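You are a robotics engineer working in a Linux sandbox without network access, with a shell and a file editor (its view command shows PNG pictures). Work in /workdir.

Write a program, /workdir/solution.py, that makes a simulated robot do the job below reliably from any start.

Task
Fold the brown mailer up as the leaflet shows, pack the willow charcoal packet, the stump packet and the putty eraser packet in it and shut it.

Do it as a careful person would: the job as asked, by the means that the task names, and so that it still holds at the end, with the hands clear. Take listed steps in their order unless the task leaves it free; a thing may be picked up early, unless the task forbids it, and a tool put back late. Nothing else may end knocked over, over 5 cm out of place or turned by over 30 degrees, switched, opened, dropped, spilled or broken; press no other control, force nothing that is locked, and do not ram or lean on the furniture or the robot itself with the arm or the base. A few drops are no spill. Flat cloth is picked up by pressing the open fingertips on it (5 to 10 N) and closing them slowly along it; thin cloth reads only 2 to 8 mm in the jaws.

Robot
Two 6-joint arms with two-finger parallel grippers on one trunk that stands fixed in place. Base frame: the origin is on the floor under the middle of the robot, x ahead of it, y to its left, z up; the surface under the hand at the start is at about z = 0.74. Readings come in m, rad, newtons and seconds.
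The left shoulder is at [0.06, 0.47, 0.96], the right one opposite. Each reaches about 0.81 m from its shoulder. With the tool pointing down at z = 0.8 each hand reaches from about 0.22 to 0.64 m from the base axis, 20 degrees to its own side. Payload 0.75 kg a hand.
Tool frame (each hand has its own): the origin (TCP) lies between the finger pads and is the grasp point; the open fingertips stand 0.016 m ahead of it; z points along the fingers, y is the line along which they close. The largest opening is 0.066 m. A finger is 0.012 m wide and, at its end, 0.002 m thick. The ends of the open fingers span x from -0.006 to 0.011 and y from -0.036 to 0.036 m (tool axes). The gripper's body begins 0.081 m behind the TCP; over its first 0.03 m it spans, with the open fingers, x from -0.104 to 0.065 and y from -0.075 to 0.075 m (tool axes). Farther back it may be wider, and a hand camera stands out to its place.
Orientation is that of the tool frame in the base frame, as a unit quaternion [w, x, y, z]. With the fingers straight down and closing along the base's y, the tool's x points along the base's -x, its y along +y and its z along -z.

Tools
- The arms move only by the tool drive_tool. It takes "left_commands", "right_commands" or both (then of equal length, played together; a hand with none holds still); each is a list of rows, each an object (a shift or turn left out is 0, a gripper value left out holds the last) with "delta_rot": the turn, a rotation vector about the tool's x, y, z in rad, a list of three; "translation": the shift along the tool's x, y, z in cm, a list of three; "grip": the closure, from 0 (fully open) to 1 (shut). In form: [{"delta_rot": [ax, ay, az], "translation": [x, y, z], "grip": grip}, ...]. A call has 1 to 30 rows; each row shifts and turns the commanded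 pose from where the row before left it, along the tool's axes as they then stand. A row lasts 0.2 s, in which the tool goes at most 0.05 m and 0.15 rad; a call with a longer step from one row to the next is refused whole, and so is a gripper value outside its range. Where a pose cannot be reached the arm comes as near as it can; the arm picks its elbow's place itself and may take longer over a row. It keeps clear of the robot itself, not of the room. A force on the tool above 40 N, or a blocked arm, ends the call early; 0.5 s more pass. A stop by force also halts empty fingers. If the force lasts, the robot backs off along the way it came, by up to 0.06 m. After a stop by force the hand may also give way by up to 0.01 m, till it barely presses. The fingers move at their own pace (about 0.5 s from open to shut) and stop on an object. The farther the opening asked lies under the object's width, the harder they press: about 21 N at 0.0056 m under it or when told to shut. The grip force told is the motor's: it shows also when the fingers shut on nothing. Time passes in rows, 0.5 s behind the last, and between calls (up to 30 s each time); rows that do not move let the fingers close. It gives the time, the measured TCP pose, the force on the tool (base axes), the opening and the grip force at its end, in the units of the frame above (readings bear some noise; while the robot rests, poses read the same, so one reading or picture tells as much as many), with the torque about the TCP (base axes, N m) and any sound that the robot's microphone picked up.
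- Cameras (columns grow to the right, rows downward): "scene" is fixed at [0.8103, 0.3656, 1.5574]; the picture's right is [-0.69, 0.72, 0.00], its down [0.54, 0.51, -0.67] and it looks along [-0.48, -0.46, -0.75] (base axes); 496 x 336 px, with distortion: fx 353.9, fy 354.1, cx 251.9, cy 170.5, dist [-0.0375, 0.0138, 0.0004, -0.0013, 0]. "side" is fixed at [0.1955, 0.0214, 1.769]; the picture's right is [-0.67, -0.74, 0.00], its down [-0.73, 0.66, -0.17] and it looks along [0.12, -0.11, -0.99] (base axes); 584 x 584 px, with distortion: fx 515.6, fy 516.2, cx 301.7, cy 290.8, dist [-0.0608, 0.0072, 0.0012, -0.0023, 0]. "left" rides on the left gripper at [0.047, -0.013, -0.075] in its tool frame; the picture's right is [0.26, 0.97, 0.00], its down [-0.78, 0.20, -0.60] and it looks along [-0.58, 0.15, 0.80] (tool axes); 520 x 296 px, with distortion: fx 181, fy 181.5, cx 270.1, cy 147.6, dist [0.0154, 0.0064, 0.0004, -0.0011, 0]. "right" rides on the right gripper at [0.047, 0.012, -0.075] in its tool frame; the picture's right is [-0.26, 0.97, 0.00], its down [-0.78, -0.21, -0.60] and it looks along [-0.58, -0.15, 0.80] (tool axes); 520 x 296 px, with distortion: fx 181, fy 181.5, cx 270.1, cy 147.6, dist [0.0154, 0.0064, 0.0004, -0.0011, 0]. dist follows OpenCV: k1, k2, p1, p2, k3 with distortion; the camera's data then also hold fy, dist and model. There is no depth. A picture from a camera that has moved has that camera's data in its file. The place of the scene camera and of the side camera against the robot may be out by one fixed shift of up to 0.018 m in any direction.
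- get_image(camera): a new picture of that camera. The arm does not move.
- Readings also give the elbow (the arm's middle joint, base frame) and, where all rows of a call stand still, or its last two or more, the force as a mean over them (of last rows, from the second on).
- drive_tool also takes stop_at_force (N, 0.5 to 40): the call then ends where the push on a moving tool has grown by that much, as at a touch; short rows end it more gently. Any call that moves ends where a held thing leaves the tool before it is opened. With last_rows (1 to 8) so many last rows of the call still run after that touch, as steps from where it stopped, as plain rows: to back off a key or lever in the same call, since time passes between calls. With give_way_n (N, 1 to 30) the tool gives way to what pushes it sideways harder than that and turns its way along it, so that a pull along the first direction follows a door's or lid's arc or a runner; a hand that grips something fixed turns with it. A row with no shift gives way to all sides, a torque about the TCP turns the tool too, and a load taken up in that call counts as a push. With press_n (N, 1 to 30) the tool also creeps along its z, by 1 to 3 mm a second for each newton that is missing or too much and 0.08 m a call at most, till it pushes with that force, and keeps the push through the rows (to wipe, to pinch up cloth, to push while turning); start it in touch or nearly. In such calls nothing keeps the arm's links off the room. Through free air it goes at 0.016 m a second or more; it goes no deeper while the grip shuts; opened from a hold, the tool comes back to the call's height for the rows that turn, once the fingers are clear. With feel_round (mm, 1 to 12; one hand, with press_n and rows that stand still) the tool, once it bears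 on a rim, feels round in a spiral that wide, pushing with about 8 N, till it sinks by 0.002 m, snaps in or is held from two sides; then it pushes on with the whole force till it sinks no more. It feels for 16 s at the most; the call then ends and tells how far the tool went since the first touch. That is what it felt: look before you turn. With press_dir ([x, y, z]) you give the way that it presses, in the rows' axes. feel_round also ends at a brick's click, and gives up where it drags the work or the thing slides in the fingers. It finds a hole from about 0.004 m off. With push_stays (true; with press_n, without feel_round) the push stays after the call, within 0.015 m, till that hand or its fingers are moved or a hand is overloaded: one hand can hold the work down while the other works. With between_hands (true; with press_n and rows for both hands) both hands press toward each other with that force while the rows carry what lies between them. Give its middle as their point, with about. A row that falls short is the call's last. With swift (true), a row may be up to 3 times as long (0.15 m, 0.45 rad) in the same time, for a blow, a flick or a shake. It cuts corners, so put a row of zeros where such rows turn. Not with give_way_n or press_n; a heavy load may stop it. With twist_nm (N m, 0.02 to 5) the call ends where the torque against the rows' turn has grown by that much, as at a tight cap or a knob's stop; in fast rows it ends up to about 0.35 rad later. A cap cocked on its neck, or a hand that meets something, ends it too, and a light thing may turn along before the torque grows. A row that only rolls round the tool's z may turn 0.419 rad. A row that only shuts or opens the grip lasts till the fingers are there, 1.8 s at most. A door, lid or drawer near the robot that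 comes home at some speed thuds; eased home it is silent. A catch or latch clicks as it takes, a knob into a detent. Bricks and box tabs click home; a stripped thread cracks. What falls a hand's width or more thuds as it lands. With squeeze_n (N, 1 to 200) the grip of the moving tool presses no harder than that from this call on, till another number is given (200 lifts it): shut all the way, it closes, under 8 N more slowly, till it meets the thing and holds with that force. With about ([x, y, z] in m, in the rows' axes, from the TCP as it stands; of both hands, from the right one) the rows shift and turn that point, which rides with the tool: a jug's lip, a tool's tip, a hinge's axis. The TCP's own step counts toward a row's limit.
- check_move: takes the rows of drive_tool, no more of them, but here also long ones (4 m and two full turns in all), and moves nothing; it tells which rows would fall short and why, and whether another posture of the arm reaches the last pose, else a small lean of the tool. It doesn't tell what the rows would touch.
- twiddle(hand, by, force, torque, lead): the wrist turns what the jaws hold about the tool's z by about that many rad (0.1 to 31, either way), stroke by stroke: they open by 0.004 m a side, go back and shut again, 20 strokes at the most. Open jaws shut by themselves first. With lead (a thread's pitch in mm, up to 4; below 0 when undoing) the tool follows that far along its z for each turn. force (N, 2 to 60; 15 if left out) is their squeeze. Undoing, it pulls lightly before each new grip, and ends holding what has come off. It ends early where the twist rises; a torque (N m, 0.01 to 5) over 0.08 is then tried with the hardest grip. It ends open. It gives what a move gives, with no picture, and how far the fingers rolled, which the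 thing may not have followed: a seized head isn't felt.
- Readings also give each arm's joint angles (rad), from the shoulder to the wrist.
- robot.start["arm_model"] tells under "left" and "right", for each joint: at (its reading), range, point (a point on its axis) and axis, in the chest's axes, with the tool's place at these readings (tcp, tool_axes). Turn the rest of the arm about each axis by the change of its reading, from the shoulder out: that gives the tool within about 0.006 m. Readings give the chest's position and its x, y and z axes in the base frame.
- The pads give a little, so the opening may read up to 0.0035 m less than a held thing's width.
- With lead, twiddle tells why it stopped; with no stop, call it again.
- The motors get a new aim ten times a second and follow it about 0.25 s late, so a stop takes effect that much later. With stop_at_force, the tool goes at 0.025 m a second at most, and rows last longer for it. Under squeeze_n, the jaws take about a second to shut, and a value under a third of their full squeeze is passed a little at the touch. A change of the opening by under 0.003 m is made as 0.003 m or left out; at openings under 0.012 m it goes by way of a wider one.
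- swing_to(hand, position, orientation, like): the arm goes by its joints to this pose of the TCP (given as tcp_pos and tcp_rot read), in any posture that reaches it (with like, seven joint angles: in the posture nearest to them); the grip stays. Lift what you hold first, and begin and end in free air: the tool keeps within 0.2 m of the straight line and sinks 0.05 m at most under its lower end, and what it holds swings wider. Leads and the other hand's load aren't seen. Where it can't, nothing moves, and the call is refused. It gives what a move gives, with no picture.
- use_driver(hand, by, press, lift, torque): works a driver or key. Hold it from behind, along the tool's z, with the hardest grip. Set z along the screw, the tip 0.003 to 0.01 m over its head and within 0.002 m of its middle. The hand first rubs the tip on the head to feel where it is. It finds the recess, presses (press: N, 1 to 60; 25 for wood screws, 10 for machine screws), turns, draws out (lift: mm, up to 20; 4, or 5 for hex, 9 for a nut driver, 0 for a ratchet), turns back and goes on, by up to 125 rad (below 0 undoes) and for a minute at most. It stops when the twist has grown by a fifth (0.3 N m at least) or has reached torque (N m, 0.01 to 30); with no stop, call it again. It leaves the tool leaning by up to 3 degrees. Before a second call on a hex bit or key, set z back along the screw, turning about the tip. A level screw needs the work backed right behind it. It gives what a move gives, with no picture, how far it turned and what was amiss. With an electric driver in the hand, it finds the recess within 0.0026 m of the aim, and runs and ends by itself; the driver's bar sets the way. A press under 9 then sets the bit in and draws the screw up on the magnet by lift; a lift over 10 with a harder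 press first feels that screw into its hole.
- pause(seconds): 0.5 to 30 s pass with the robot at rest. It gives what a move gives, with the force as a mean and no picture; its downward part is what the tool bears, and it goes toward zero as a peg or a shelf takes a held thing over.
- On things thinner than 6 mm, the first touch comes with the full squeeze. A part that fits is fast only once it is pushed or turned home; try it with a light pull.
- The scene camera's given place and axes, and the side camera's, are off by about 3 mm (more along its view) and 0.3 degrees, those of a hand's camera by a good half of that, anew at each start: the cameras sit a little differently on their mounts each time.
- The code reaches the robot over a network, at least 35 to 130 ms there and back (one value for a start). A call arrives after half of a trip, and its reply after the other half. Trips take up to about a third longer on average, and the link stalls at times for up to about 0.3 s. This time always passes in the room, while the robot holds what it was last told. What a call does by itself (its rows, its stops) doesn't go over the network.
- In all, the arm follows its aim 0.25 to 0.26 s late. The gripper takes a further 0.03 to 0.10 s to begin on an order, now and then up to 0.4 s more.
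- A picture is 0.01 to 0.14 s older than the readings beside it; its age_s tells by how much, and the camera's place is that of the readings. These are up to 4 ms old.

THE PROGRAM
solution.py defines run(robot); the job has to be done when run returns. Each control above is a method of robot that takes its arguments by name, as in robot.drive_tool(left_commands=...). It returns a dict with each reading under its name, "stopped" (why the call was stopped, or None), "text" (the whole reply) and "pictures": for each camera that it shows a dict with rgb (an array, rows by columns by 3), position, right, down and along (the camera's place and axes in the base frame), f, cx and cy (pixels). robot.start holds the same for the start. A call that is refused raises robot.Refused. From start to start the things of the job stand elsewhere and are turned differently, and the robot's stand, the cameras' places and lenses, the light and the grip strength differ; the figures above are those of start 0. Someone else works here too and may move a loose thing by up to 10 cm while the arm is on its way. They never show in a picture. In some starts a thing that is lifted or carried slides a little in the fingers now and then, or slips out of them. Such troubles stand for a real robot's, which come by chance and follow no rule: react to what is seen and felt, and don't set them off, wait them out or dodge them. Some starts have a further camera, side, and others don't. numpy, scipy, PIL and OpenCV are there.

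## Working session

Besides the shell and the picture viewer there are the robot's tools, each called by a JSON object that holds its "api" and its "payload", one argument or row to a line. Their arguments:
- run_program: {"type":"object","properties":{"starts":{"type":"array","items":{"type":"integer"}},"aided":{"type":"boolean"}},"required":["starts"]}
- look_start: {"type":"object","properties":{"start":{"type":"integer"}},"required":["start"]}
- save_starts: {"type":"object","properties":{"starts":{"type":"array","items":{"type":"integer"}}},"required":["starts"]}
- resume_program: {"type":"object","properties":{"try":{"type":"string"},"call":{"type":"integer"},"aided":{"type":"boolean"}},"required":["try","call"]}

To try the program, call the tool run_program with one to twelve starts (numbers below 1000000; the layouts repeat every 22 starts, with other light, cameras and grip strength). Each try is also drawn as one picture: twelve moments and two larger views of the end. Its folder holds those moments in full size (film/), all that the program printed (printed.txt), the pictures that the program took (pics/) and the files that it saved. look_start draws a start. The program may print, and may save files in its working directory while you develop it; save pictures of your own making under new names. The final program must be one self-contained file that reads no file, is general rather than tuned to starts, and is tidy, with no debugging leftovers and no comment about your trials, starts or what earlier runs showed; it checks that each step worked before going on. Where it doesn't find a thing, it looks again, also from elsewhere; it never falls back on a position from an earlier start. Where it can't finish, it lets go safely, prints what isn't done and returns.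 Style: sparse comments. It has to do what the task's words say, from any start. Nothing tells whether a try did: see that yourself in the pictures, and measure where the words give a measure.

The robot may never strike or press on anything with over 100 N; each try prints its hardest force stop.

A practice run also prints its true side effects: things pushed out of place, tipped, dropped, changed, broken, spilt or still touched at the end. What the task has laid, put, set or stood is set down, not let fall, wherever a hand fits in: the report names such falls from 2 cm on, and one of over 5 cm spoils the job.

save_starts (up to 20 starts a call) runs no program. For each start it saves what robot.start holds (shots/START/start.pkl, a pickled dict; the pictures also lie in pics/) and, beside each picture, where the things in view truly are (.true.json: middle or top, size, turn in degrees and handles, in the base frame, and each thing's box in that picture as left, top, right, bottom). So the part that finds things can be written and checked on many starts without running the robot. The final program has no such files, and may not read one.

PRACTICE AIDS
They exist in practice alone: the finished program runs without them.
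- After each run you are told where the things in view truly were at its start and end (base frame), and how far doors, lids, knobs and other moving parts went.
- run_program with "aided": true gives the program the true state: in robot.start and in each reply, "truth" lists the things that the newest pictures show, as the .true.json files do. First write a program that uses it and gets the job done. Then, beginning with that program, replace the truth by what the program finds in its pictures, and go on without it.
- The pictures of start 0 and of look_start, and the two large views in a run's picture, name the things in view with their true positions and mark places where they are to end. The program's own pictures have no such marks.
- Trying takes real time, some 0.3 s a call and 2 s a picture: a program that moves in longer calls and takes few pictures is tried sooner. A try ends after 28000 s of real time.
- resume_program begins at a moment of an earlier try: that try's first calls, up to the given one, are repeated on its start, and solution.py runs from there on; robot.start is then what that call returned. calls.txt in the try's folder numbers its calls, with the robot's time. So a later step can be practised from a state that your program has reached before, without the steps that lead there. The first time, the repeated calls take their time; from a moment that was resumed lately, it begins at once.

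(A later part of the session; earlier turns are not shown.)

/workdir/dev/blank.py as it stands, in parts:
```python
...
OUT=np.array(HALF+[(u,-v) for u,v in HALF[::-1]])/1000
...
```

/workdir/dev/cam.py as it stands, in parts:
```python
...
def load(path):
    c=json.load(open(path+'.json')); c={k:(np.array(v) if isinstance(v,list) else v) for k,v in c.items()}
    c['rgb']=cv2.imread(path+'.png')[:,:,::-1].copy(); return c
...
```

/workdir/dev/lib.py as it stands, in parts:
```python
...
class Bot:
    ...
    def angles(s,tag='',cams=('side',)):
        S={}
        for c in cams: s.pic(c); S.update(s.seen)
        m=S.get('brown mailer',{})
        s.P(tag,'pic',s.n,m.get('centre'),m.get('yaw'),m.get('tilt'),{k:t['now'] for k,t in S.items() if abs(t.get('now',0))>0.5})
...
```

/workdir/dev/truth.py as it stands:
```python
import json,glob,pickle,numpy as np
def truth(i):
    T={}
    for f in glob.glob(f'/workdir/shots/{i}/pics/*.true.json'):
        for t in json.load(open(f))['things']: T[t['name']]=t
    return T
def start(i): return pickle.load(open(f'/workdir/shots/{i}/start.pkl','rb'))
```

View /workdir/start0/pics/000_side.png

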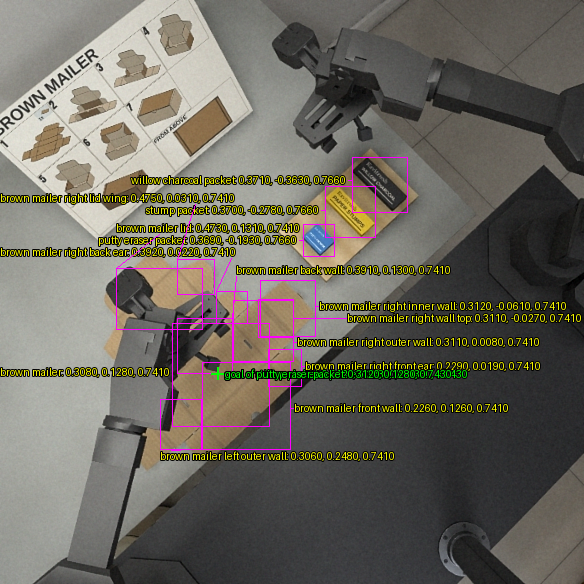

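```bash
cd /workdir; ls v runs; python3 -c "
import sys; sys.path.insert(0,'dev')
from truth import truth
import json
for k,t in truth(6).items(): print(k, {a:b for a,b in t.items() if a not in ('name','box')})
"
```

```text
runs:
003_start0
004_start3
004_start6
005_start6
006_start6
007_start6
008_start6
009_start6
010_start6
011_start6
012_start6
013_start6
014_start6
015_start6
016_start6
017_start6
018_start6
019_start6
020_start6

v:
a.png
b.png
c.png
brown mailer {'centre': [0.311, 0.045, 0.741], 'size': [0.176, 0.103, 0.003], 'yaw': -90.0, 'tilt': 0, 'foot_top_z': [0.74, 0.743]}
willow charcoal packet {'centre': [0.506, -0.397, 0.766], 'size': [0.115, 0.04, 0.016], 'yaw': -151.0, 'tilt': 0, 'foot_top_z': [0.758, 0.774]}
brown mailer inside {'top': [0.315, 0.045, 0.743], 'size': [0.132, 0.076], 'yaw': -90.0}
stump packet {'centre': [0.464, -0.323, 0.766], 'size': [0.105, 0.036, 0.016], 'yaw': -151.0, 'tilt': 0, 'foot_top_z': [0.758, 0.774]}
putty eraser packet {'centre': [0.422, -0.249, 0.766], 'size': [0.05, 0.04, 0.016], 'yaw': -151.0, 'tilt': 0, 'foot_top_z': [0.758, 0.774]}
brown mailer front wall {'centre': [0.229, 0.045, 0.741], 'moves': 'turns', 'axis': [0.0, 1.0, 0.0], 'pivot': [0.26, 0.045, 0.741], 'now': 0.0, 'shut_open': [90.0, 0.0]}
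brown mailer right front ear {'centre': [0.23, -0.063, 0.741], 'handles': [[0.233, -0.08, 0.741]], 'moves': 'turns', 'axis': [-1.0, 0.0, 0.0], 'pivot': [0.228, -0.04, 0.741], 'now': -0.0, 'shut_open': [90.0, 0.0]}
brown mailer right outer wall {'centre': [0.311, -0.075, 0.741], 'moves': 'turns', 'axis': [-1.0, 0.0, 0.0], 'pivot': [0.311, -0.044, 0.741], 'now': -0.0, 'shut_open': [90.0, 0.0]}
brown mailer right wall top {'centre': [0.311, -0.11, 0.741], 'moves': 'turns', 'axis': [-1.0, 0.0, 0.0], 'pivot': [0.311, -0.107, 0.741], 'now': -0.0, 'shut_open': [90.0, 0.0]}
brown mailer back wall {'centre': [0.395, 0.044, 0.741], 'moves': 'turns', 'axis': [0.0, -1.0, 0.0], 'pivot': [0.363, 0.045, 0.741], 'now': -0.0, 'shut_open': [90.0, 0.0]}
brown mailer right back ear {'centre': [0.393, -0.063, 0.741], 'handles': [[0.389, -0.08, 0.741]], 'moves': 'turns', 'axis': [-1.0, 0.0, 0.0], 'pivot': [0.395, -0.04, 0.741], 'now': 0.0, 'shut_open': [90.0, 0.0]}
brown mailer right inner wall {'centre': [0.311, -0.144, 0.741], 'handles': [[0.311, -0.168, 0.741]], 'moves': 'turns', 'axis': [-1.0, 0.0, 0.0], 'pivot': [0.311, -0.114, 0.741], 'now': -0.0, 'shut_open': [90.0, 0.0]}
brown mailer left front ear {'centre': [0.23, 0.152, 0.741], 'handles': [[0.234, 0.169, 0.741]], 'moves': 'turns', 'axis': [1.0, 0.0, 0.0], 'pivot': [0.228, 0.13, 0.741], 'now': -0.0, 'shut_open': [90.0, 0.0]}
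brown mailer left outer wall {'centre': [0.311, 0.165, 0.741], 'moves': 'turns', 'axis': [1.0, 0.0, 0.0], 'pivot': [0.311, 0.133, 0.741], 'now': -0.0, 'shut_open': [90.0, 0.0]}
brown mailer left back ear {'centre': [0.393, 0.152, 0.741], 'handles': [[0.389, 0.169, 0.741]], 'moves': 'turns', 'axis': [1.0, 0.0, 0.0], 'pivot': [0.395, 0.129, 0.741], 'now': 0.0, 'shut_open': [90.0, 0.0]}
brown mailer lid {'centre': [0.476, 0.044, 0.741], 'moves': 'turns', 'axis': [0.0, -1.0, 0.0], 'pivot': [0.426, 0.044, 0.741], 'now': -0.0, 'shut_open': [90.0, 0.0]}
```

View /workdir/v/a.png

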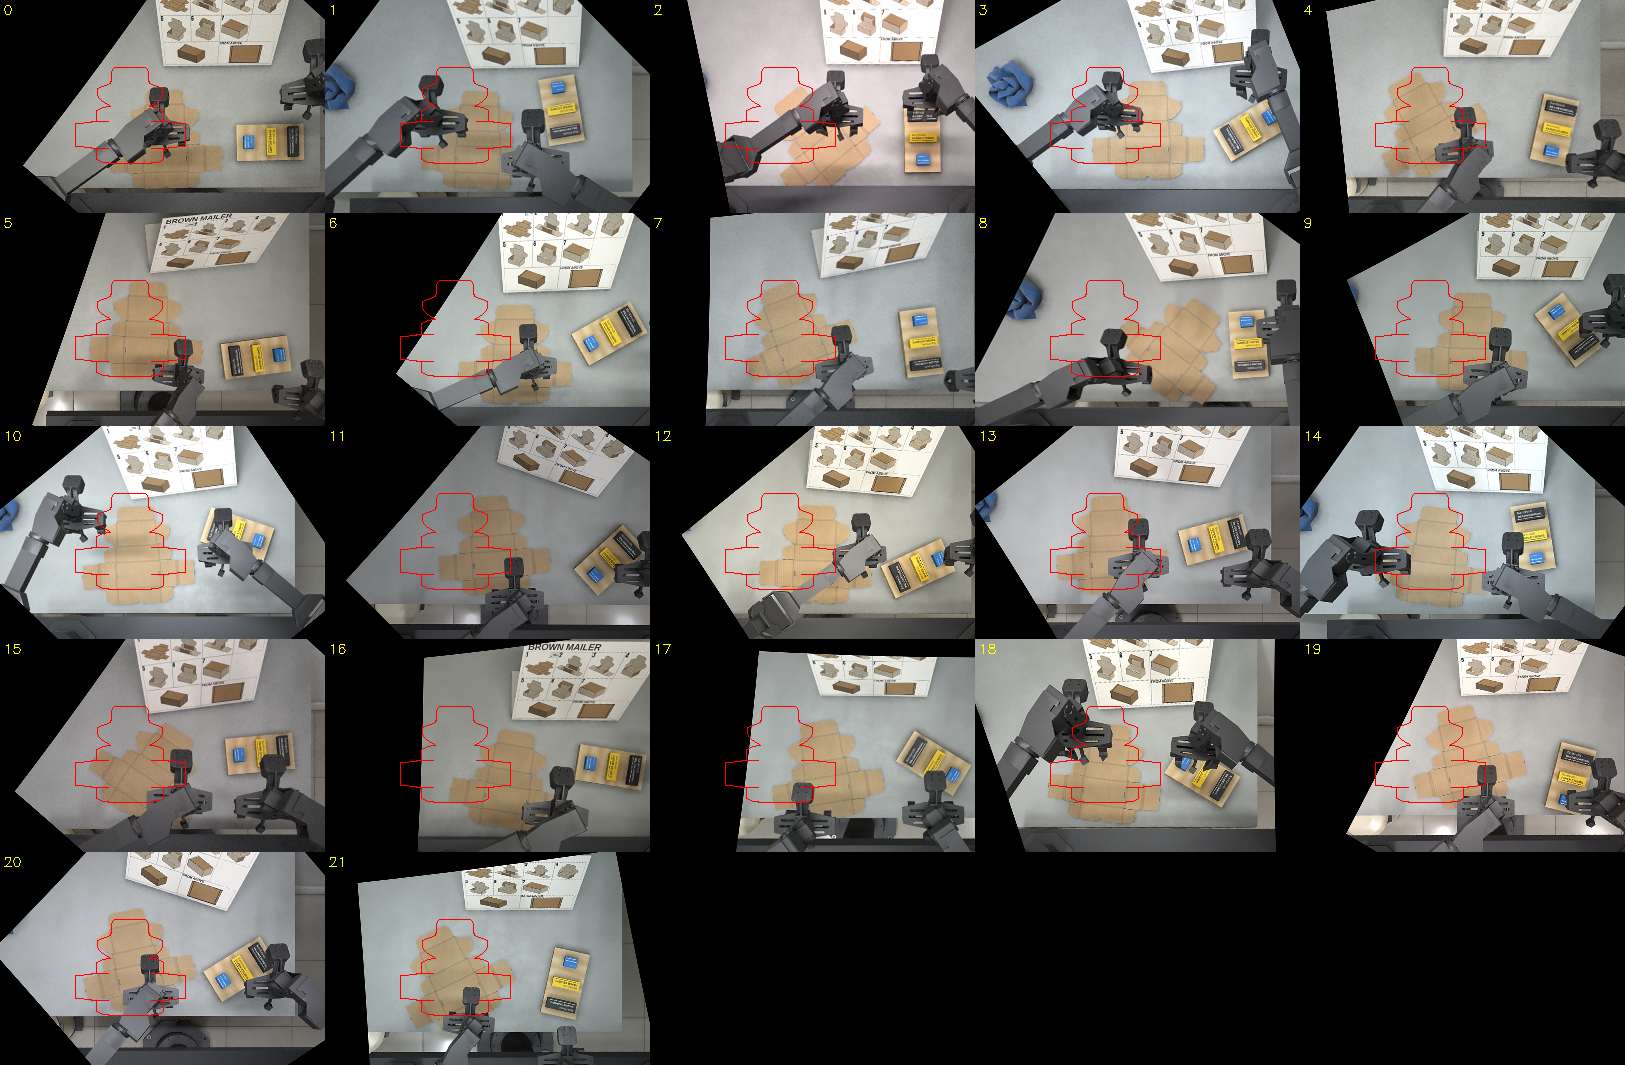

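```bash
cd /workdir; cat > /tmp/t.py <<'E'
import sys; sys.path.insert(0,'/workdir/dev')
from truth import truth
from blank import *
for i in range(22):
    T=truth(i); m=T['brown mailer']; yaw=m['yaw']+90; a=np.radians(yaw); M=np.array([[np.cos(a),-np.sin(a)],[np.sin(a),np.cos(a)]])
    O=OUT@M.T+m['centre'][:2]
    P=[T[k] for k in T if 'packet' in k]; c=np.mean([p['centre'][:2] for p in P],0); b=np.radians(P[0]['yaw']); N=np.array([[np.cos(b),-np.sin(b)],[np.sin(b),np.cos(b)]])
    Bd=np.array([[.07,.13],[-.07,.13],[-.07,-.13],[.07,-.13]])@N.T+c; k=Bd[:,1].argmax()
    print(i,m['centre'][:2],round(yaw),'xmin %.3f xmax %.3f'%(O[:,0].min(),O[:,0].max()),'board',c.round(3),P[0]['yaw'],'corner',Bd[k].round(3),len(P))
E
python3 /tmp/t.py
```

```text
0 [0.308, 0.128] 1 xmin 0.192 xmax 0.581 board [ 0.37  -0.278] -179.0 corner [ 0.438 -0.147] 3
1 [0.321, 0.181] -3 xmin 0.202 xmax 0.595 board [ 0.512 -0.15 ] 99.0 corner [ 0.629 -0.061] 3
2 [0.344, 0.077] 39 xmin 0.169 xmax 0.592 board [ 0.379 -0.287] -89.0 corner [ 0.508 -0.215] 3
3 [0.35, 0.108] 0 xmin 0.235 xmax 0.622 board [ 0.426 -0.297] 31.0 corner [ 0.419 -0.15 ] 3
4 [0.397, 0.272] 29 xmin 0.247 xmax 0.662 board [ 0.434 -0.19 ] -102.0 corner [ 0.321 -0.095] 3
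5 [0.404, 0.217] -2 xmin 0.286 xmax 0.678 board [ 0.379 -0.21 ] 8.0 corner [ 0.43  -0.071] 3
6 [0.311, 0.045] 0 xmin 0.196 xmax 0.583 board [ 0.464 -0.323] -151.0 corner [ 0.462 -0.175] 3
7 [0.399, 0.201] 22 xmin 0.255 xmax 0.672 board [ 0.429 -0.262] 97.0 corner [ 0.55  -0.176] 3
8 [0.353, 0.026] -38 xmin 0.181 xmax 0.603 board [ 0.419 -0.303] 94.0 corner [ 0.544 -0.224] 3
9 [0.35, 0.115] -1 xmin 0.234 xmax 0.623 board [ 0.472 -0.266] 128.0 corner [ 0.531 -0.13 ] 3
10 [0.347, 0.24] 3 xmin 0.228 xmax 0.621 board [ 0.501 -0.151] -18.0 corner [ 0.474 -0.005] 3
11 [0.404, 0.123] 5 xmin 0.282 xmax 0.679 board [ 0.425 -0.329] -137.0 corner [ 0.388 -0.186] 3
12 [0.353, 0.142] -1 xmin 0.237 xmax 0.626 board [ 0.372 -0.26 ] 25.0 corner [ 0.381 -0.112] 3
13 [0.403, 0.254] 3 xmin 0.284 xmax 0.677 board [ 0.498 -0.146] -165.0 corner [ 0.532 -0.002] 3
14 [0.346, 0.265] -7 xmin 0.221 xmax 0.622 board [ 0.494 -0.134] -81.0 corner [ 0.611 -0.044] 3
15 [0.351, 0.236] -33 xmin 0.192 xmax 0.611 board [ 0.487 -0.223] -175.0 corner [ 0.545 -0.087] 3
16 [0.32, 0.079] -10 xmin 0.192 xmax 0.597 board [ 0.444 -0.327] 171.0 corner [ 0.395 -0.188] 3
17 [0.358, 0.082] 9 xmin 0.231 xmax 0.635 board [ 0.464 -0.33 ] -31.0 corner [ 0.471 -0.183] 3
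18 [0.331, 0.278] -7 xmin 0.206 xmax 0.607 board [ 0.395 -0.108] 149.0 corner [0.402 0.039] 3
19 [0.404, 0.131] 13 xmin 0.272 xmax 0.681 board [ 0.39  -0.261] -104.0 corner [ 0.281 -0.162] 3
20 [0.447, 0.237] 12 xmin 0.316 xmax 0.724 board [ 0.479 -0.158] -148.0 corner [ 0.469 -0.011] 3
21 [0.397, 0.26] 26 xmin 0.249 xmax 0.666 board [ 0.439 -0.149] 77.0 corner [ 0.328 -0.052] 3
```

```bash
cd /workdir; ls runs/017_start6 runs/019_start6 runs/018_start6; for r in 017 019; do echo == $r; cat runs/${r}_start6/solution.py 2>/dev/null; cat runs/${r}_start6/log.txt | cut -c1-220 | head -30; done; cat dev/cal3.py
```

```text
runs/017_start6:
a.pkl
calls.txt
film
film.png
log.txt
pics
printed.txt
solution.py

runs/018_start6:
a.pkl
b.pkl
calls.txt
film
film.png
log.txt
pics
printed.txt
solution.py

runs/019_start6:
a.pkl
calls.txt
film
film.png
log.txt
pics
printed.txt
solution.py
== 017
import sys; sys.path.insert(0,'/workdir/dev')
from lib import *
def run(robot):
    B=Bot(robot,CAL6,'/workdir/runs/016_start6/a.pkl'); L,Rr=B.A['left'],B.A['right']; W=B.W
    def rep(t):
        B.pic('left'); S=dict(B.seen); m=B.T['brown mailer']
        B.P(t,B.n,'at',B.loc('left'),'F',L.F,'w',L.w,L.gf,{k:t['now'] for k,t in S.items() if abs(t.get('now',0))>0.2},m['centre'],m['yaw'],m.get('tilt'))
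    def pinch(u,v,az,roll,angs):
        "az: inward direction"
        d=B.frame()[1]@[np.cos(np.radians(az)),np.sin(np.radians(az)),0]; E=W(u,v,0); Z=np.array([0,0,1e-3])
        R=B.R(az,7,roll); sg=np.sign(-R[2,1]); L.tip=TIP+[0,0.033*sg,0]
        B.go('left',[(L.aim()[0]*[1,1,0]+[0,0,0.86],None),(E-d*0.006+Z*100,R),(E-d*0.006+Z*6,R)],grip=0); B.settle('left')
        B.go('left',[(E-d*0.005-Z*0.5,R),(E+d*0.003-Z*0.5,R)],step=0.002); rep('touch')
        B.go('left',(E+d*0.003-Z*2,B.R(az,1.5,roll)),step=0.002)
        L.tip=TIP-[0,0.033*sg,0]; P=E+d*0.069; rep('level')
        B.go('left',(P-Z*4,B.R(az,1.5,roll)),step=0.002)
        B.go('left',[(P-Z*4,None)]*6,grip=1,squeeze_n=7); rep('squeezed')
        for a in angs:
            B.go('left',(P-Z*4,B.R(az,-a,roll))); rep('turned %d'%a)
        B.go('left',[(P-Z*4,None)]*3,grip=0,squeeze_n=200); rep('open')
        B.go('left',[(P+d*0.02+Z*60,None),(P+d*0.02+Z*100,None)]); rep('away')
        B.wait(10); rep('later')
    pinch(28,220,-90,-90,(20,40,60))
    B.save('a')
touch 23 at [ 27.8 219.2  -0.5] F [-8.6  4.6  5.7] w 0.0659 0.0 {} [0.318, 0.12, 0.742] -98.0 0
level 26 at [ 29.8 153.1   2.1] F [-10.9   6.9  11.8] w 0.0659 0.1 {} [0.318, 0.12, 0.742] -98.0 0
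squeezed 31 at [ 32.  151.8   2. ] F [-7.8  6.2 18.1] w 0.0655 8.7 {} [0.319, 0.119, 0.742] -99.0 0
turned 20 34 at [ 32.9 151.3   2.6] F [-9.4  6.6 13.4] w 0.0644 4.6 {'left inner wall': 13.6, 'left wall top': 9.1} [0.319, 0.119, 0.742] -99.0 0
turned 40 37 at [ 32.9 150.6   2.3] F [-7.6  8.  14.7] w 0.0628 5.9 {'left inner wall': 36.0, 'left wall top': 8.6} [0.319, 0.119, 0.742] -99.0 0
turned 60 40 at [ 32.9 151.2   1.7] F [-5.5  8.8 12.7] w 0.0562 6.8 {'left inner wall': 57.3, 'left wall top': 4.6} [0.319, 0.115, 0.742] -99.0 0
open 43 at [ 33.  152.3   3. ] F [ 0.2  1.1 11.6] w 0.0644 0.1 {'left inner wall': 25.7, 'left wall top': -0.5} [0.319, 0.115, 0.742] -99.0 0
away 46 at [ 29.6 129.5  99.8] F [ 2.4 -1.8 -8.4] w 0.0659 0.1 {'left inner wall': 25.7, 'left wall top': -7.4, 'left outer wall': -2.9, 'back wall': -0.6} [0.315, 0.097, 0.799] -98.0 16
later 48 at [ 30.6 128.7 103. ] F [ 2.2 -2.5 -5.6] w 0.0659 0.1 {'left inner wall': 25.7, 'left wall top': -6.6, 'left outer wall': -2.9, 'back wall': -0.6} [0.316, 0.096, 0.801] -98.0 16
SAVED a call 48 t 52.8
== 019
import sys; sys.path.insert(0,'/workdir/dev')
from lib import *
def run(robot):
    B=Bot(robot,CAL6,'/workdir/runs/018_start6/b.pkl'); L,Rr=B.A['left'],B.A['right']; W=B.W; B.check=False
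    def rep(t):
        B.pic('left'); S=dict(B.seen); m=B.T['brown mailer']
        B.P(t,B.n,'t',B.t,'at',B.loc('left'),'F',L.F,'w',L.w,L.gf,{k:t['now'] for k,t in S.items() if abs(t.get('now',0))>0.2},m['centre'],m['yaw'],m.get('tilt'))
    u,az,roll=15,-90,-90
    L.tip=TIP.copy()
    B.go('left',[(W(u,195,45),B.R(az,0,roll)),(W(u,200,45),B.R(az,35,roll)),(W(u,182,24),None)],step=0.01); rep('straddle')
    B.go('left',[(W(u,182,24),None)]*4,grip=1); rep('closed')
    def arc(a0,a1,rho=25):
        return [(W(u,158.1+rho*np.cos(np.radians(a)),1.4+rho*np.sin(np.radians(a))),B.R(az,90-a,roll)) for a in np.linspace(a0,a1,int(abs(a1-a0)/5)+1)]
    B.go('left',arc(55,90)); rep('90'); B.save('a')
    B.go('left',[(L.aim()[0],None)]*3,grip=0); rep('open')
    B.go('left',[(L.aim()[0],None)]*4,grip=1); rep('90')
    B.wait(20); rep('90')
    B.go('left',[(L.aim()[0],None)]*3,grip=0); rep('open')
    B.go('left',[(L.aim()[0],None)]*4,grip=1); rep('90')
    B.go('left',arc(90,125)); rep('125')
    B.go('left',[(L.aim()[0],None)]*3,grip=0); rep('open')
    B.go('left',arc(120,90,40)); rep('back')
straddle 42 t 51.9 at [ 14.6 184.8  22.5] F [-5.5  1.9  5.7] w 0.0659 0.1 {'left inner wall': 26.4} [0.319, 0.118, 0.742] -98.0 0
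closed 44 t 53.8 at [ 16.2 179.2  27.2] F [-6.2  0.2 12.9] w 0.0031 32.8 {'left inner wall': 46.4, 'left outer wall': -0.4} [0.32, 0.111, 0.742] -98.0 0
90 46 t 56.0 at [ 19.8 151.6  38.2] F [-13.4   6.5  24.6] w 0.002 33.8 {'left inner wall': 88.4, 'left wall top': -0.3} [0.323, 0.107, 0.742] -97.0 0
SAVED a call 46 t 56.0
open 48 t 57.8 at [ 17.6 159.2  27.3] F [-5.8  3.3  2.6] w 0.0659 0.1 {'left inner wall': 41.9, 'left wall top': 1.2, 'left outer wall': 0.8} [0.323, 0.103, 0.742] -97.0 0
90 50 t 59.7 at [ 20.4 155.9  32.6] F [-6.8  3.7 13. ] w 0.0129 32.6 {'left inner wall': 54.5, 'left wall top': -0.7} [0.318, 0.085, 0.742] -98.0 0
90 52 t 80.4 at [ 21.1 154.4  33.8] F [-5.4  2.8 17.2] w 0.0117 32.6 {'left inner wall': 56.9, 'left wall top': -0.7} [0.317, 0.086, 0.742] -98.0 0
open 54 t 82.1 at [ 19.  157.6  28.1] F [-3.5  1.7  3.1] w 0.0655 0.1 {'left inner wall': 41.8, 'left wall top': -0.7} [0.317, 0.086, 0.742] -98.0 0
90 56 t 84.0 at [ 19.3 157.6  28.8] F [-1.2 -0.2  8.2] w 0.0152 33.3 {'left inner wall': 44.6, 'left wall top': -0.4} [0.316, 0.08, 0.742] -98.0 0
  call 57 ['stopped in row 8 (left hand): the force on the tool passed its limit at 40 N (the readings are from after the stop); the commanded pose is now the measured one']
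  RESYNC left 57 [  5.4 -10.   23. ] [-9.8  2.3 -0.1]
125 58 t 86.2 at [ 21.7 134.6  44.8] F [ 6.  -8.7  2.6] w 0.002 32.8 {'left inner wall': 112.8, 'left wall top': 2.8} [0.322, 0.114, 0.742] -98.0 0
open 60 t 88.0 at [ 21.  139.6  42.7] F [ 5.3 -5.4 -0.1] w 0.0659 0.2 {'left inner wall': 65.5, 'left wall top': 1.9, 'left outer wall': 1.0} [0.321, 0.103, 0.742] -98.0 0
back 62 t 90.0 at [ 13.5 164.9  42.1] F [10.3 -6.  -5.4] w 0.0655 0.1 {'left inner wall': 54.8, 'left wall top': 0.8} [0.32, 0.099, 0.742] -96.0 0
import sys,pickle; sys.path.insert(0,'dev')
from kin import *; from scipy.optimize import least_squares
np.set_printoptions(precision=2,suppress=True,linewidth=180)
out=pickle.load(open('dev/cal1.pkl','rb'))
exec(open('dev/cal2.py').read().split('out=pickle')[1].split('\n',1)[1].split('for key')[0])
for key,L in out.items():
    h=key[1]
    for mode in ('b','bg','bgt','bgl'):
        def res(x):
            r=[]
            for d in L:
                pr,Rr=fk(h,d['q']); Rm=Rr.T@d['R0']; pm=Rr.T@(d['p0']-pr)
                g=grav(h,d['q']); dq=np.radians(x[:6]).copy()
                if 'g' in mode: dq[[1,2,4]]+=np.radians(x[12:15])*g[[1,2,4]]
                p,R=fk(h,d['q']+dq)
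                if 'l' in mode:
                    F=fk(h,d['q'],True); p=p+(F[2][0]-F[1][0])*x[20]/300+(F[3][0]-F[2][0])*x[21]/300
                if 't' in mode:
                    Q=Rot.from_rotvec(np.radians([x[18],x[19],0])).as_matrix(); p=SH[h]+Q@(p-SH[h]); R=Q@R
                p=p+x[15:18]/1000
                Rc=R@Rm@Rot.from_rotvec(np.radians(x[6:9])).as_matrix(); pc=p+R@(pm+x[9:12]/1000)
                pt=Rc.T@(p-pc)
                r.append(np.r_[(d['pc']+d['Rc']@pt-p)*1000,np.degrees(Rot.from_matrix(d['Rc']@Rc.T).as_rotvec())*4])
            return np.r_[np.ravel(r),x[:6]*0.05,x[6:9]/0.15*.5,x[9:12]/1.5*.5,x[12:15]*0.3,x[15:]*0.05]
        o=least_squares(res,np.zeros(22),loss='soft_l1'); r=o.fun[:6*len(L)].reshape(-1,6)
        print(key,mode,'off',o.x[:6],'mount',o.x[9:12],'g',o.x[12:15],'b',o.x[15:],'\n    rms',r[:,:3].std(0),r[:,3:].std(0)/4)
```

```bash
mkdir -p /workdir/src && cd /workdir
cat > src/core.py <<'E'
import numpy as np
from scipy.spatial.transform import Rotation

# Lengths are in mm, angles in degrees, except joint angles (rad).
TABLE = 740.0
UP = np.array([0.0, 0.0, 1.0])
OPEN = 66.0
FINGERTIP = np.array([4.0, 0.0, 16.0])
UPPER_ARM, ELBOW_SKEW, FOREARM, HAND = 305.85, 0.19595, 300.0, 199.7
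FLANGE = np.array([[0.0, 0, 1], [0, 1, 0], [-1, 0, 0]])


class Trouble(Exception):
    pass


def turn(vector):
    return Rotation.from_rotvec(vector).as_matrix()


def turn_of(matrix):
    return Rotation.from_matrix(matrix).as_rotvec()


def rx(a):
    c, s = np.cos(a), np.sin(a)
    return np.array([[1, 0, 0], [0, c, -s], [0, s, c]])


def ry(a):
    c, s = np.cos(a), np.sin(a)
    return np.array([[c, 0, s], [0, 1, 0], [-s, 0, c]])


def rz(a):
    c, s = np.cos(a), np.sin(a)
    return np.array([[c, -s, 0], [s, c, 0], [0, 0, 1]])


def cos(degrees):
    return np.cos(np.radians(degrees))


def sin(degrees):
    return np.sin(np.radians(degrees))


def wrap(degrees, period=360):
    return (degrees + period / 2) % period - period / 2


def lean(azimuth, tilt, roll=0):
    """Fingers pointing along azimuth, tilted from straight down; at roll 0 the camera is on the lower side."""
    return rz(np.radians(azimuth)) @ ry(-np.radians(tilt)) @ np.diag([-1.0, 1, -1]) @ rz(np.radians(roll))


class Arm:
    """Kinematics of one arm, with its calibration and a feed-forward for joint friction and sag."""

    def __init__(self, name, reply):
        self.name = name
        self.side = 1 if name == "left" else -1
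        self.shoulder = np.array([60.0, 470.0 * self.side, 960.0])
        self.offsets, self.shift = np.zeros(6), np.zeros(3)
        self.read(reply)
        self.opening = OPEN
        self.heading = np.zeros(6)
        self.sync()

    def read(self, reply):
        j, s = reply[self.name + "_joint angles"], -self.side
        self.q = np.array([s * j[0], j[1], j[3], s * j[4], j[5], s * j[6]])
        self.rounding = 1000 * np.array(reply[self.name + "_tcp_pos"]) - self.forward(self.q)[0]
        self.width = 1000 * reply[self.name + "_gripper_width"]

    def sync(self):
        self.q_aim, self.bias = self.q.copy(), np.zeros(6)
        self.q_sent = self.q + self.lag(self.q)

    def forward(self, q):
        upper = rz(q[0]) @ ry(q[1])
        fore = upper @ ry(q[2] - np.pi / 2)
        wrist = self.shoulder + upper @ ry(ELBOW_SKEW)[:, 2] * UPPER_ARM + fore[:, 0] * FOREARM
        hand = fore @ rx(q[3]) @ ry(q[4]) @ rx(q[5])
        return wrist + hand[:, 0] * HAND, hand @ FLANGE

    def lag(self, q):
        elbow, wrist = UPPER_ARM * np.sin(q[1] + ELBOW_SKEW) / 1000, FOREARM * np.sin(q[1] + q[2]) / 1000
        rising = np.array([2, 0.5 - 31 * elbow, 11 - 52 * wrist, 4.5, 2.6, 1])
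        falling = np.array([-2, -14.5 - 93 * elbow, 3 - 80 * wrist, -4.5, -7.3, -1])
        return (rising + falling + self.heading * (rising - falling)) / 2000

    def pose(self, q):
        """Where the point between the fingertips truly is at the joint readings q."""
        p, R = self.forward(q + self.offsets)
        return p + self.shift + R @ FINGERTIP, R

    def now(self):
        p, R = self.pose(self.q)
        return p + self.rounding, R

    def aim(self):
        return self.pose(self.q_aim)

    def joints(self, p, R):
        w = p - self.shift - R @ FINGERTIP - R[:, 2] * HAND - self.shoulder
        d = np.linalg.norm(w)
        if not 150 < d < 599:
            raise Trouble(f"the {self.name} arm cannot reach {np.round(p)}")
        q0 = np.arctan2(w[1], w[0])
        q1 = np.arctan2(np.hypot(w[0], w[1]), w[2]) - ELBOW_SKEW
        q1 -= np.arccos((UPPER_ARM ** 2 + d * d - FOREARM ** 2) / (2 * UPPER_ARM * d))
        q2 = np.pi + ELBOW_SKEW - np.arccos((UPPER_ARM ** 2 + FOREARM ** 2 - d * d) / (2 * UPPER_ARM * FOREARM))
        M = (rz(q0) @ ry(q1 + q2 - np.pi / 2)).T @ R @ FLANGE.T
        q = np.array([q0, q1, q2, np.arctan2(M[1, 0], -M[2, 0]), np.arccos(np.clip(M[0, 0], -1, 1)),
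                      np.arctan2(M[0, 1], M[0, 2])]) - self.offsets
        if max(abs(q[3]), abs(q[5])) > 3.05 or not 0.12 < q[4] < 2.18 or q[1] > 1.22:
            raise Trouble(f"the {self.name} arm cannot turn its hand as needed at {np.round(p)}")
        return q

    def reaches(self, p, R):
        try:
            self.joints(p, R)
            return True
        except Trouble:
            return False

    def row(self, q, opening):
        self.heading = np.clip(self.heading + (q - self.q_aim) / 0.001, -1, 1)
        p0, R0 = self.forward(self.q_sent)
        self.q_aim, self.q_sent = q, q + self.lag(q) + self.bias
        p, R = self.forward(self.q_sent)
        row = {"translation": (R0.T @ (p - p0) / 10).tolist(), "delta_rot": turn_of(R0.T @ R).tolist()}
        if opening != self.opening:
            self.opening = opening
            row["grip"] = float(np.clip(1 - opening / OPEN, 0, 1))
        return row


class Rig:
    """Moves the arms along paths of (point between the fingertips, orientation)."""

    def __init__(self, robot):
        self.robot = robot
        self.left, self.right = Arm("left", robot.start), Arm("right", robot.start)

    def call(self, control, **arguments):
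        reply = getattr(self.robot, control)(**arguments)
        self.left.read(reply)
        self.right.read(reply)
        return reply

    def play(self, arm, joints, opening=None, **options):
        opening = arm.opening if opening is None else opening
        for i in range(0, len(joints), 30):
            rows = [arm.row(q, opening) for q in joints[i:i + 30]]
            reply = self.call("drive_tool", **{arm.name + "_commands": rows}, **options)
            (p, R), (p_aim, R_aim) = arm.now(), arm.aim()
            if reply["stopped"] or np.linalg.norm(p - p_aim) > 25 or np.linalg.norm(turn_of(R.T @ R_aim)) > 0.15:
                arm.sync()
                raise Trouble(f"the {arm.name} arm was held up: {reply['stopped']}")

    def move(self, arm, *way, step=25.0, opening=None, **options):
        """Straight lines through the poses of way, at step mm a row; an orientation of None is kept."""
        (p0, R0), joints = arm.aim(), []
        for p, R in way:
            R = R0 if R is None else R
            spin = turn_of(R0.T @ R)
            n = int(max(1, np.ceil(np.linalg.norm(p - p0) / step - 1e-3), np.ceil(np.linalg.norm(spin) / 0.11)))
            joints += [arm.joints(p0 + (p - p0) * k / n, R0 @ turn(spin * k / n)) for k in range(1, n + 1)]
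            p0, R0 = p, R
        if np.abs(np.diff([arm.q_aim] + joints, axis=0)).max() > 0.7:
            raise Trouble(f"the {arm.name} wrist would have to flip")
        self.play(arm, joints, opening, **options)

    def swing(self, arm, *way, opening=None):
        """Through the poses of way by the joints, for free air."""
        q0, joints = arm.q_aim, []
        for p, R in way:
            q = arm.joints(p, R)
            poses = [arm.forward(q0 + (q - q0) * t) for t in np.linspace(0, 1, 21)]
            pace = max(max(np.linalg.norm(b[0] - a[0]) / 36, np.linalg.norm(turn_of(a[1].T @ b[1])) / 0.125)
                       for a, b in zip(poses, poses[1:]))
            n = int(max(np.ceil(20 * pace), np.ceil(np.abs(q - q0).max() / 0.25), 1))
            joints += [q0 + (q - q0) * k / n for k in range(1, n + 1)]
            q0 = q
        self.play(arm, joints, opening)

    def jaws(self, arm, opening, squeeze=200, rows=3):
        self.play(arm, [arm.q_aim] * rows, opening, squeeze_n=squeeze)

    def settle(self, arm, within=1.0):
        """Takes out what friction has left between the hand and its aim."""
        p_aim = arm.aim()[0]
        for _ in range(3):
            p, R = arm.now()
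            if np.linalg.norm(p - p_aim) < within:
                break
            arm.q_aim = arm.q.copy()
            arm.bias = arm.q_sent - arm.q - arm.lag(arm.q)
            self.play(arm, [arm.joints(p_aim - arm.rounding, R)] * 2)
E
cat > src/model.py <<'E'
from core import *

# The blank, flat: u runs from the front wall to the lid, v to the left. Each panel has its
# parent, a point on its crease, the way in which it leaves that crease, and its outline.
CARD = 2.8


def both_halves(half):
    return half + [(u, -v) for u, v in half[::-1]]


PANELS = {
    "base": (None, (0, 0), (1, 0), both_halves([(-51.5, 88.3), (51.5, 88.3)])),
    "front": ("base", (-51.5, 0), (-1, 0), both_halves([(-115, 85), (-51.5, 85)])),
    "back": ("base", (51.5, 0), (1, 0), both_halves([(51.5, 85), (114.5, 85)])),
    "lid": ("back", (114.5, 0), (1, 0), both_halves([(114.5, 77.1), (214.3, 77.1)])),
    "tuck": ("lid", (214.3, 0), (1, 0), both_halves([(214.3, 72.3), (252, 72.3), (262, 69.6), (269, 62.3), (272, 52)])),
}
EAR = [(55, 85), (55, 133), (96, 133), (110.5, 110), (111, 85)]
for _name, _s in (("left", 1), ("right", -1)):
    for _panel, _parent, _v, _outline in (
            ("front ear", "front", 85, [(-u, v) for u, v in EAR]),
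            ("back ear", "back", 85, EAR),
            ("wing", "lid", 77.1, [(118, 77.1), (118, 82), (125, 98), (137, 113), (150, 125), (162, 131.7),
                                   (187.7, 131.7), (207.5, 77.1)]),
            ("outer", "base", 88.3, [(-53, 88.3), (-53, 151.25), (53, 151.25), (53, 88.3)]),
            ("top", _name + " outer", 151.25, [(-51, 151.25), (-51, 158.1), (51, 158.1), (51, 151.25)]),
            ("inner", _name + " top", 158.1, [(-49, 158.1), (-46.5, 220), (46.5, 220), (49, 158.1)])):
        PANELS[f"{_name} {_panel}"] = (_parent, (0, _s * _v), (0, _s), [(u, _s * v) for u, v in _outline])


class Mailer:
    """Where the blank's base lies and how far each crease is folded."""

    def __init__(self, x, y, yaw, angles=None):
        self.x, self.y, self.yaw = x, y, yaw
        self.angles = dict.fromkeys(PANELS, 0.0) if angles is None else dict(angles)

    def folded(self, angles):
        return Mailer(self.x, self.y, self.yaw, {**self.angles, **angles})

    def axes(self):
        return rz(np.radians(self.yaw))

    def at(self, u, v, z=0.0):
        return np.array([self.x, self.y, TABLE]) + self.axes() @ [u, v, z]

    def local(self, p):
        return (p - self.at(0, 0)) @ self.axes()

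    def lean(self, azimuth, tilt, roll=0, side=1):
        return self.axes() @ lean(side * azimuth, tilt, side * roll)

    def frames(self):
        """For each panel (R, t): its point (u, v) of the flat blank, h over its middle plane, is at R (u, v, h) + t."""
        frames = {"base": (self.axes(), self.at(0, 0, CARD / 2))}
        for name, (parent, pivot, out, _) in PANELS.items():
            if parent:
                R, t = frames[parent]
                fold = ry(-np.radians(self.angles[name]) * out[0]) if out[0] else rx(np.radians(self.angles[name]) * out[1])
                pivot = np.array([*pivot, 0.0])
                frames[name] = (R @ fold, t + R @ (pivot - fold @ pivot))
        return frames

    def on(self, panel, u, v, h=0.0):
        R, t = self.frames()[panel]
        return R @ [u, v, h] + t


def spring_back(fold):
    """The angle at which a crease stays after a fold."""
    return max(0.0, 0.535 * (fold - 10.5))
E
python3 - <<'E'
import sys; sys.path[:0]=['src','dev']
from core import *
import pickle
from truth import truth
for i in range(0,40,3):
    s=pickle.load(open(f'shots/{i}/start.pkl','rb'))
    print(i,[Arm(h,s).rounding.round(1) for h in ('left','right')],truth(i)['brown mailer']['foot_top_z'],list(s['pictures']),truth(i)['brown mailer']['size'],[t['size'] for k,t in truth(i).items() if 'packet' in k])
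E
```

```text
0 [array([0.3, 0.1, 0.1]), array([ 0.2,  0.5, -0.5])] [0.74, 0.743] ['scene', 'right', 'left', 'side'] [0.176, 0.103, 0.003] [[0.115, 0.04, 0.016], [0.105, 0.036, 0.016], [0.05, 0.04, 0.016]]
3 [array([-0.4, -0.1, -0.2]), array([ 0.3,  0.4, -0.5])] [0.74, 0.743] ['scene', 'right', 'left', 'side'] [0.176, 0.103, 0.003] [[0.115, 0.04, 0.016], [0.105, 0.036, 0.016], [0.05, 0.04, 0.016]]
6 [array([ 0.5,  0. , -0.1]), array([ 0.1, -0. , -0.3])] [0.74, 0.743] ['scene', 'right', 'left', 'side'] [0.176, 0.103, 0.003] [[0.115, 0.04, 0.016], [0.105, 0.036, 0.016], [0.05, 0.04, 0.016]]
9 [array([ 0. , -0. , -0.6]), array([ 0.5,  0.2, -0. ])] [0.74, 0.743] ['scene', 'right', 'left', 'side'] [0.176, 0.103, 0.003] [[0.115, 0.04, 0.016], [0.105, 0.036, 0.016], [0.05, 0.04, 0.016]]
12 [array([-0.1,  0.4, -0.2]), array([-0. ,  0.3, -0.2])] [0.74, 0.743] ['scene', 'right', 'left', 'side'] [0.176, 0.103, 0.003] [[0.115, 0.04, 0.016], [0.105, 0.036, 0.016], [0.05, 0.04, 0.016]]
15 [array([ 0.7, -0. ,  0. ]), array([ 0.3,  0.2, -0.8])] [0.74, 0.743] ['scene', 'right', 'left', 'side'] [0.176, 0.103, 0.003] [[0.115, 0.04, 0.016], [0.105, 0.036, 0.016], [0.05, 0.04, 0.016]]
18 [array([0.2, 0. , 0.3]), array([ 0.4, -0.5, -0.2])] [0.74, 0.743] ['scene', 'right', 'left', 'side'] [0.176, 0.103, 0.003] [[0.115, 0.04, 0.016], [0.105, 0.036, 0.016], [0.05, 0.04, 0.016]]
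21 [array([ 0.1, -0.1, -0.2]), array([ 0.2, -0.1, -0.1])] [0.74, 0.743] ['scene', 'right', 'left', 'side'] [0.176, 0.103, 0.003] [[0.115, 0.04, 0.016], [0.105, 0.036, 0.016], [0.05, 0.04, 0.016]]
24 [array([ 0.8, -0. , -0. ]), array([-0.2,  0.3, -0.3])] [0.74, 0.743] ['scene', 'right', 'left', 'side'] [0.176, 0.103, 0.003] [[0.115, 0.04, 0.016], [0.105, 0.036, 0.016], [0.05, 0.04, 0.016]]
27 [array([ 0.2,  0.1, -0.7]), array([0. , 0.1, 0.2])] [0.74, 0.743] ['scene', 'right', 'left', 'side'] [0.176, 0.103, 0.003] [[0.115, 0.04, 0.016], [0.105, 0.036, 0.016], [0.05, 0.04, 0.016]]
30 [array([-0.2,  0. ,  0.5]), array([-0. , -0.1, -0.4])] [0.74, 0.743] ['scene', 'right', 'left', 'side'] [0.176, 0.103, 0.003] [[0.115, 0.04, 0.016], [0.105, 0.036, 0.016], [0.05, 0.04, 0.016]]
33 [array([ 0.1,  0.2, -0. ]), array([ 0.2, -0.1,  0.3])] [0.74, 0.743] ['scene', 'right', 'left', 'side'] [0.176, 0.103, 0.003] [[0.115, 0.04, 0.016], [0.105, 0.036, 0.016], [0.05, 0.04, 0.016]]
36 [array([ 0.1,  0. , -0.1]), array([-0.1,  0. , -0.1])] [0.74, 0.743] ['scene', 'right', 'left', 'side'] [0.176, 0.103, 0.003] [[0.115, 0.04, 0.016], [0.105, 0.036, 0.016], [0.05, 0.04, 0.016]]
39 [array([ 0.3, -0.1,  0.2]), array([0.4, 0.5, 0.3])] [0.74, 0.743] ['scene', 'right', 'left', 'side'] [0.176, 0.103, 0.003] [[0.115, 0.04, 0.016], [0.105, 0.036, 0.016], [0.05, 0.04, 0.016]]
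```

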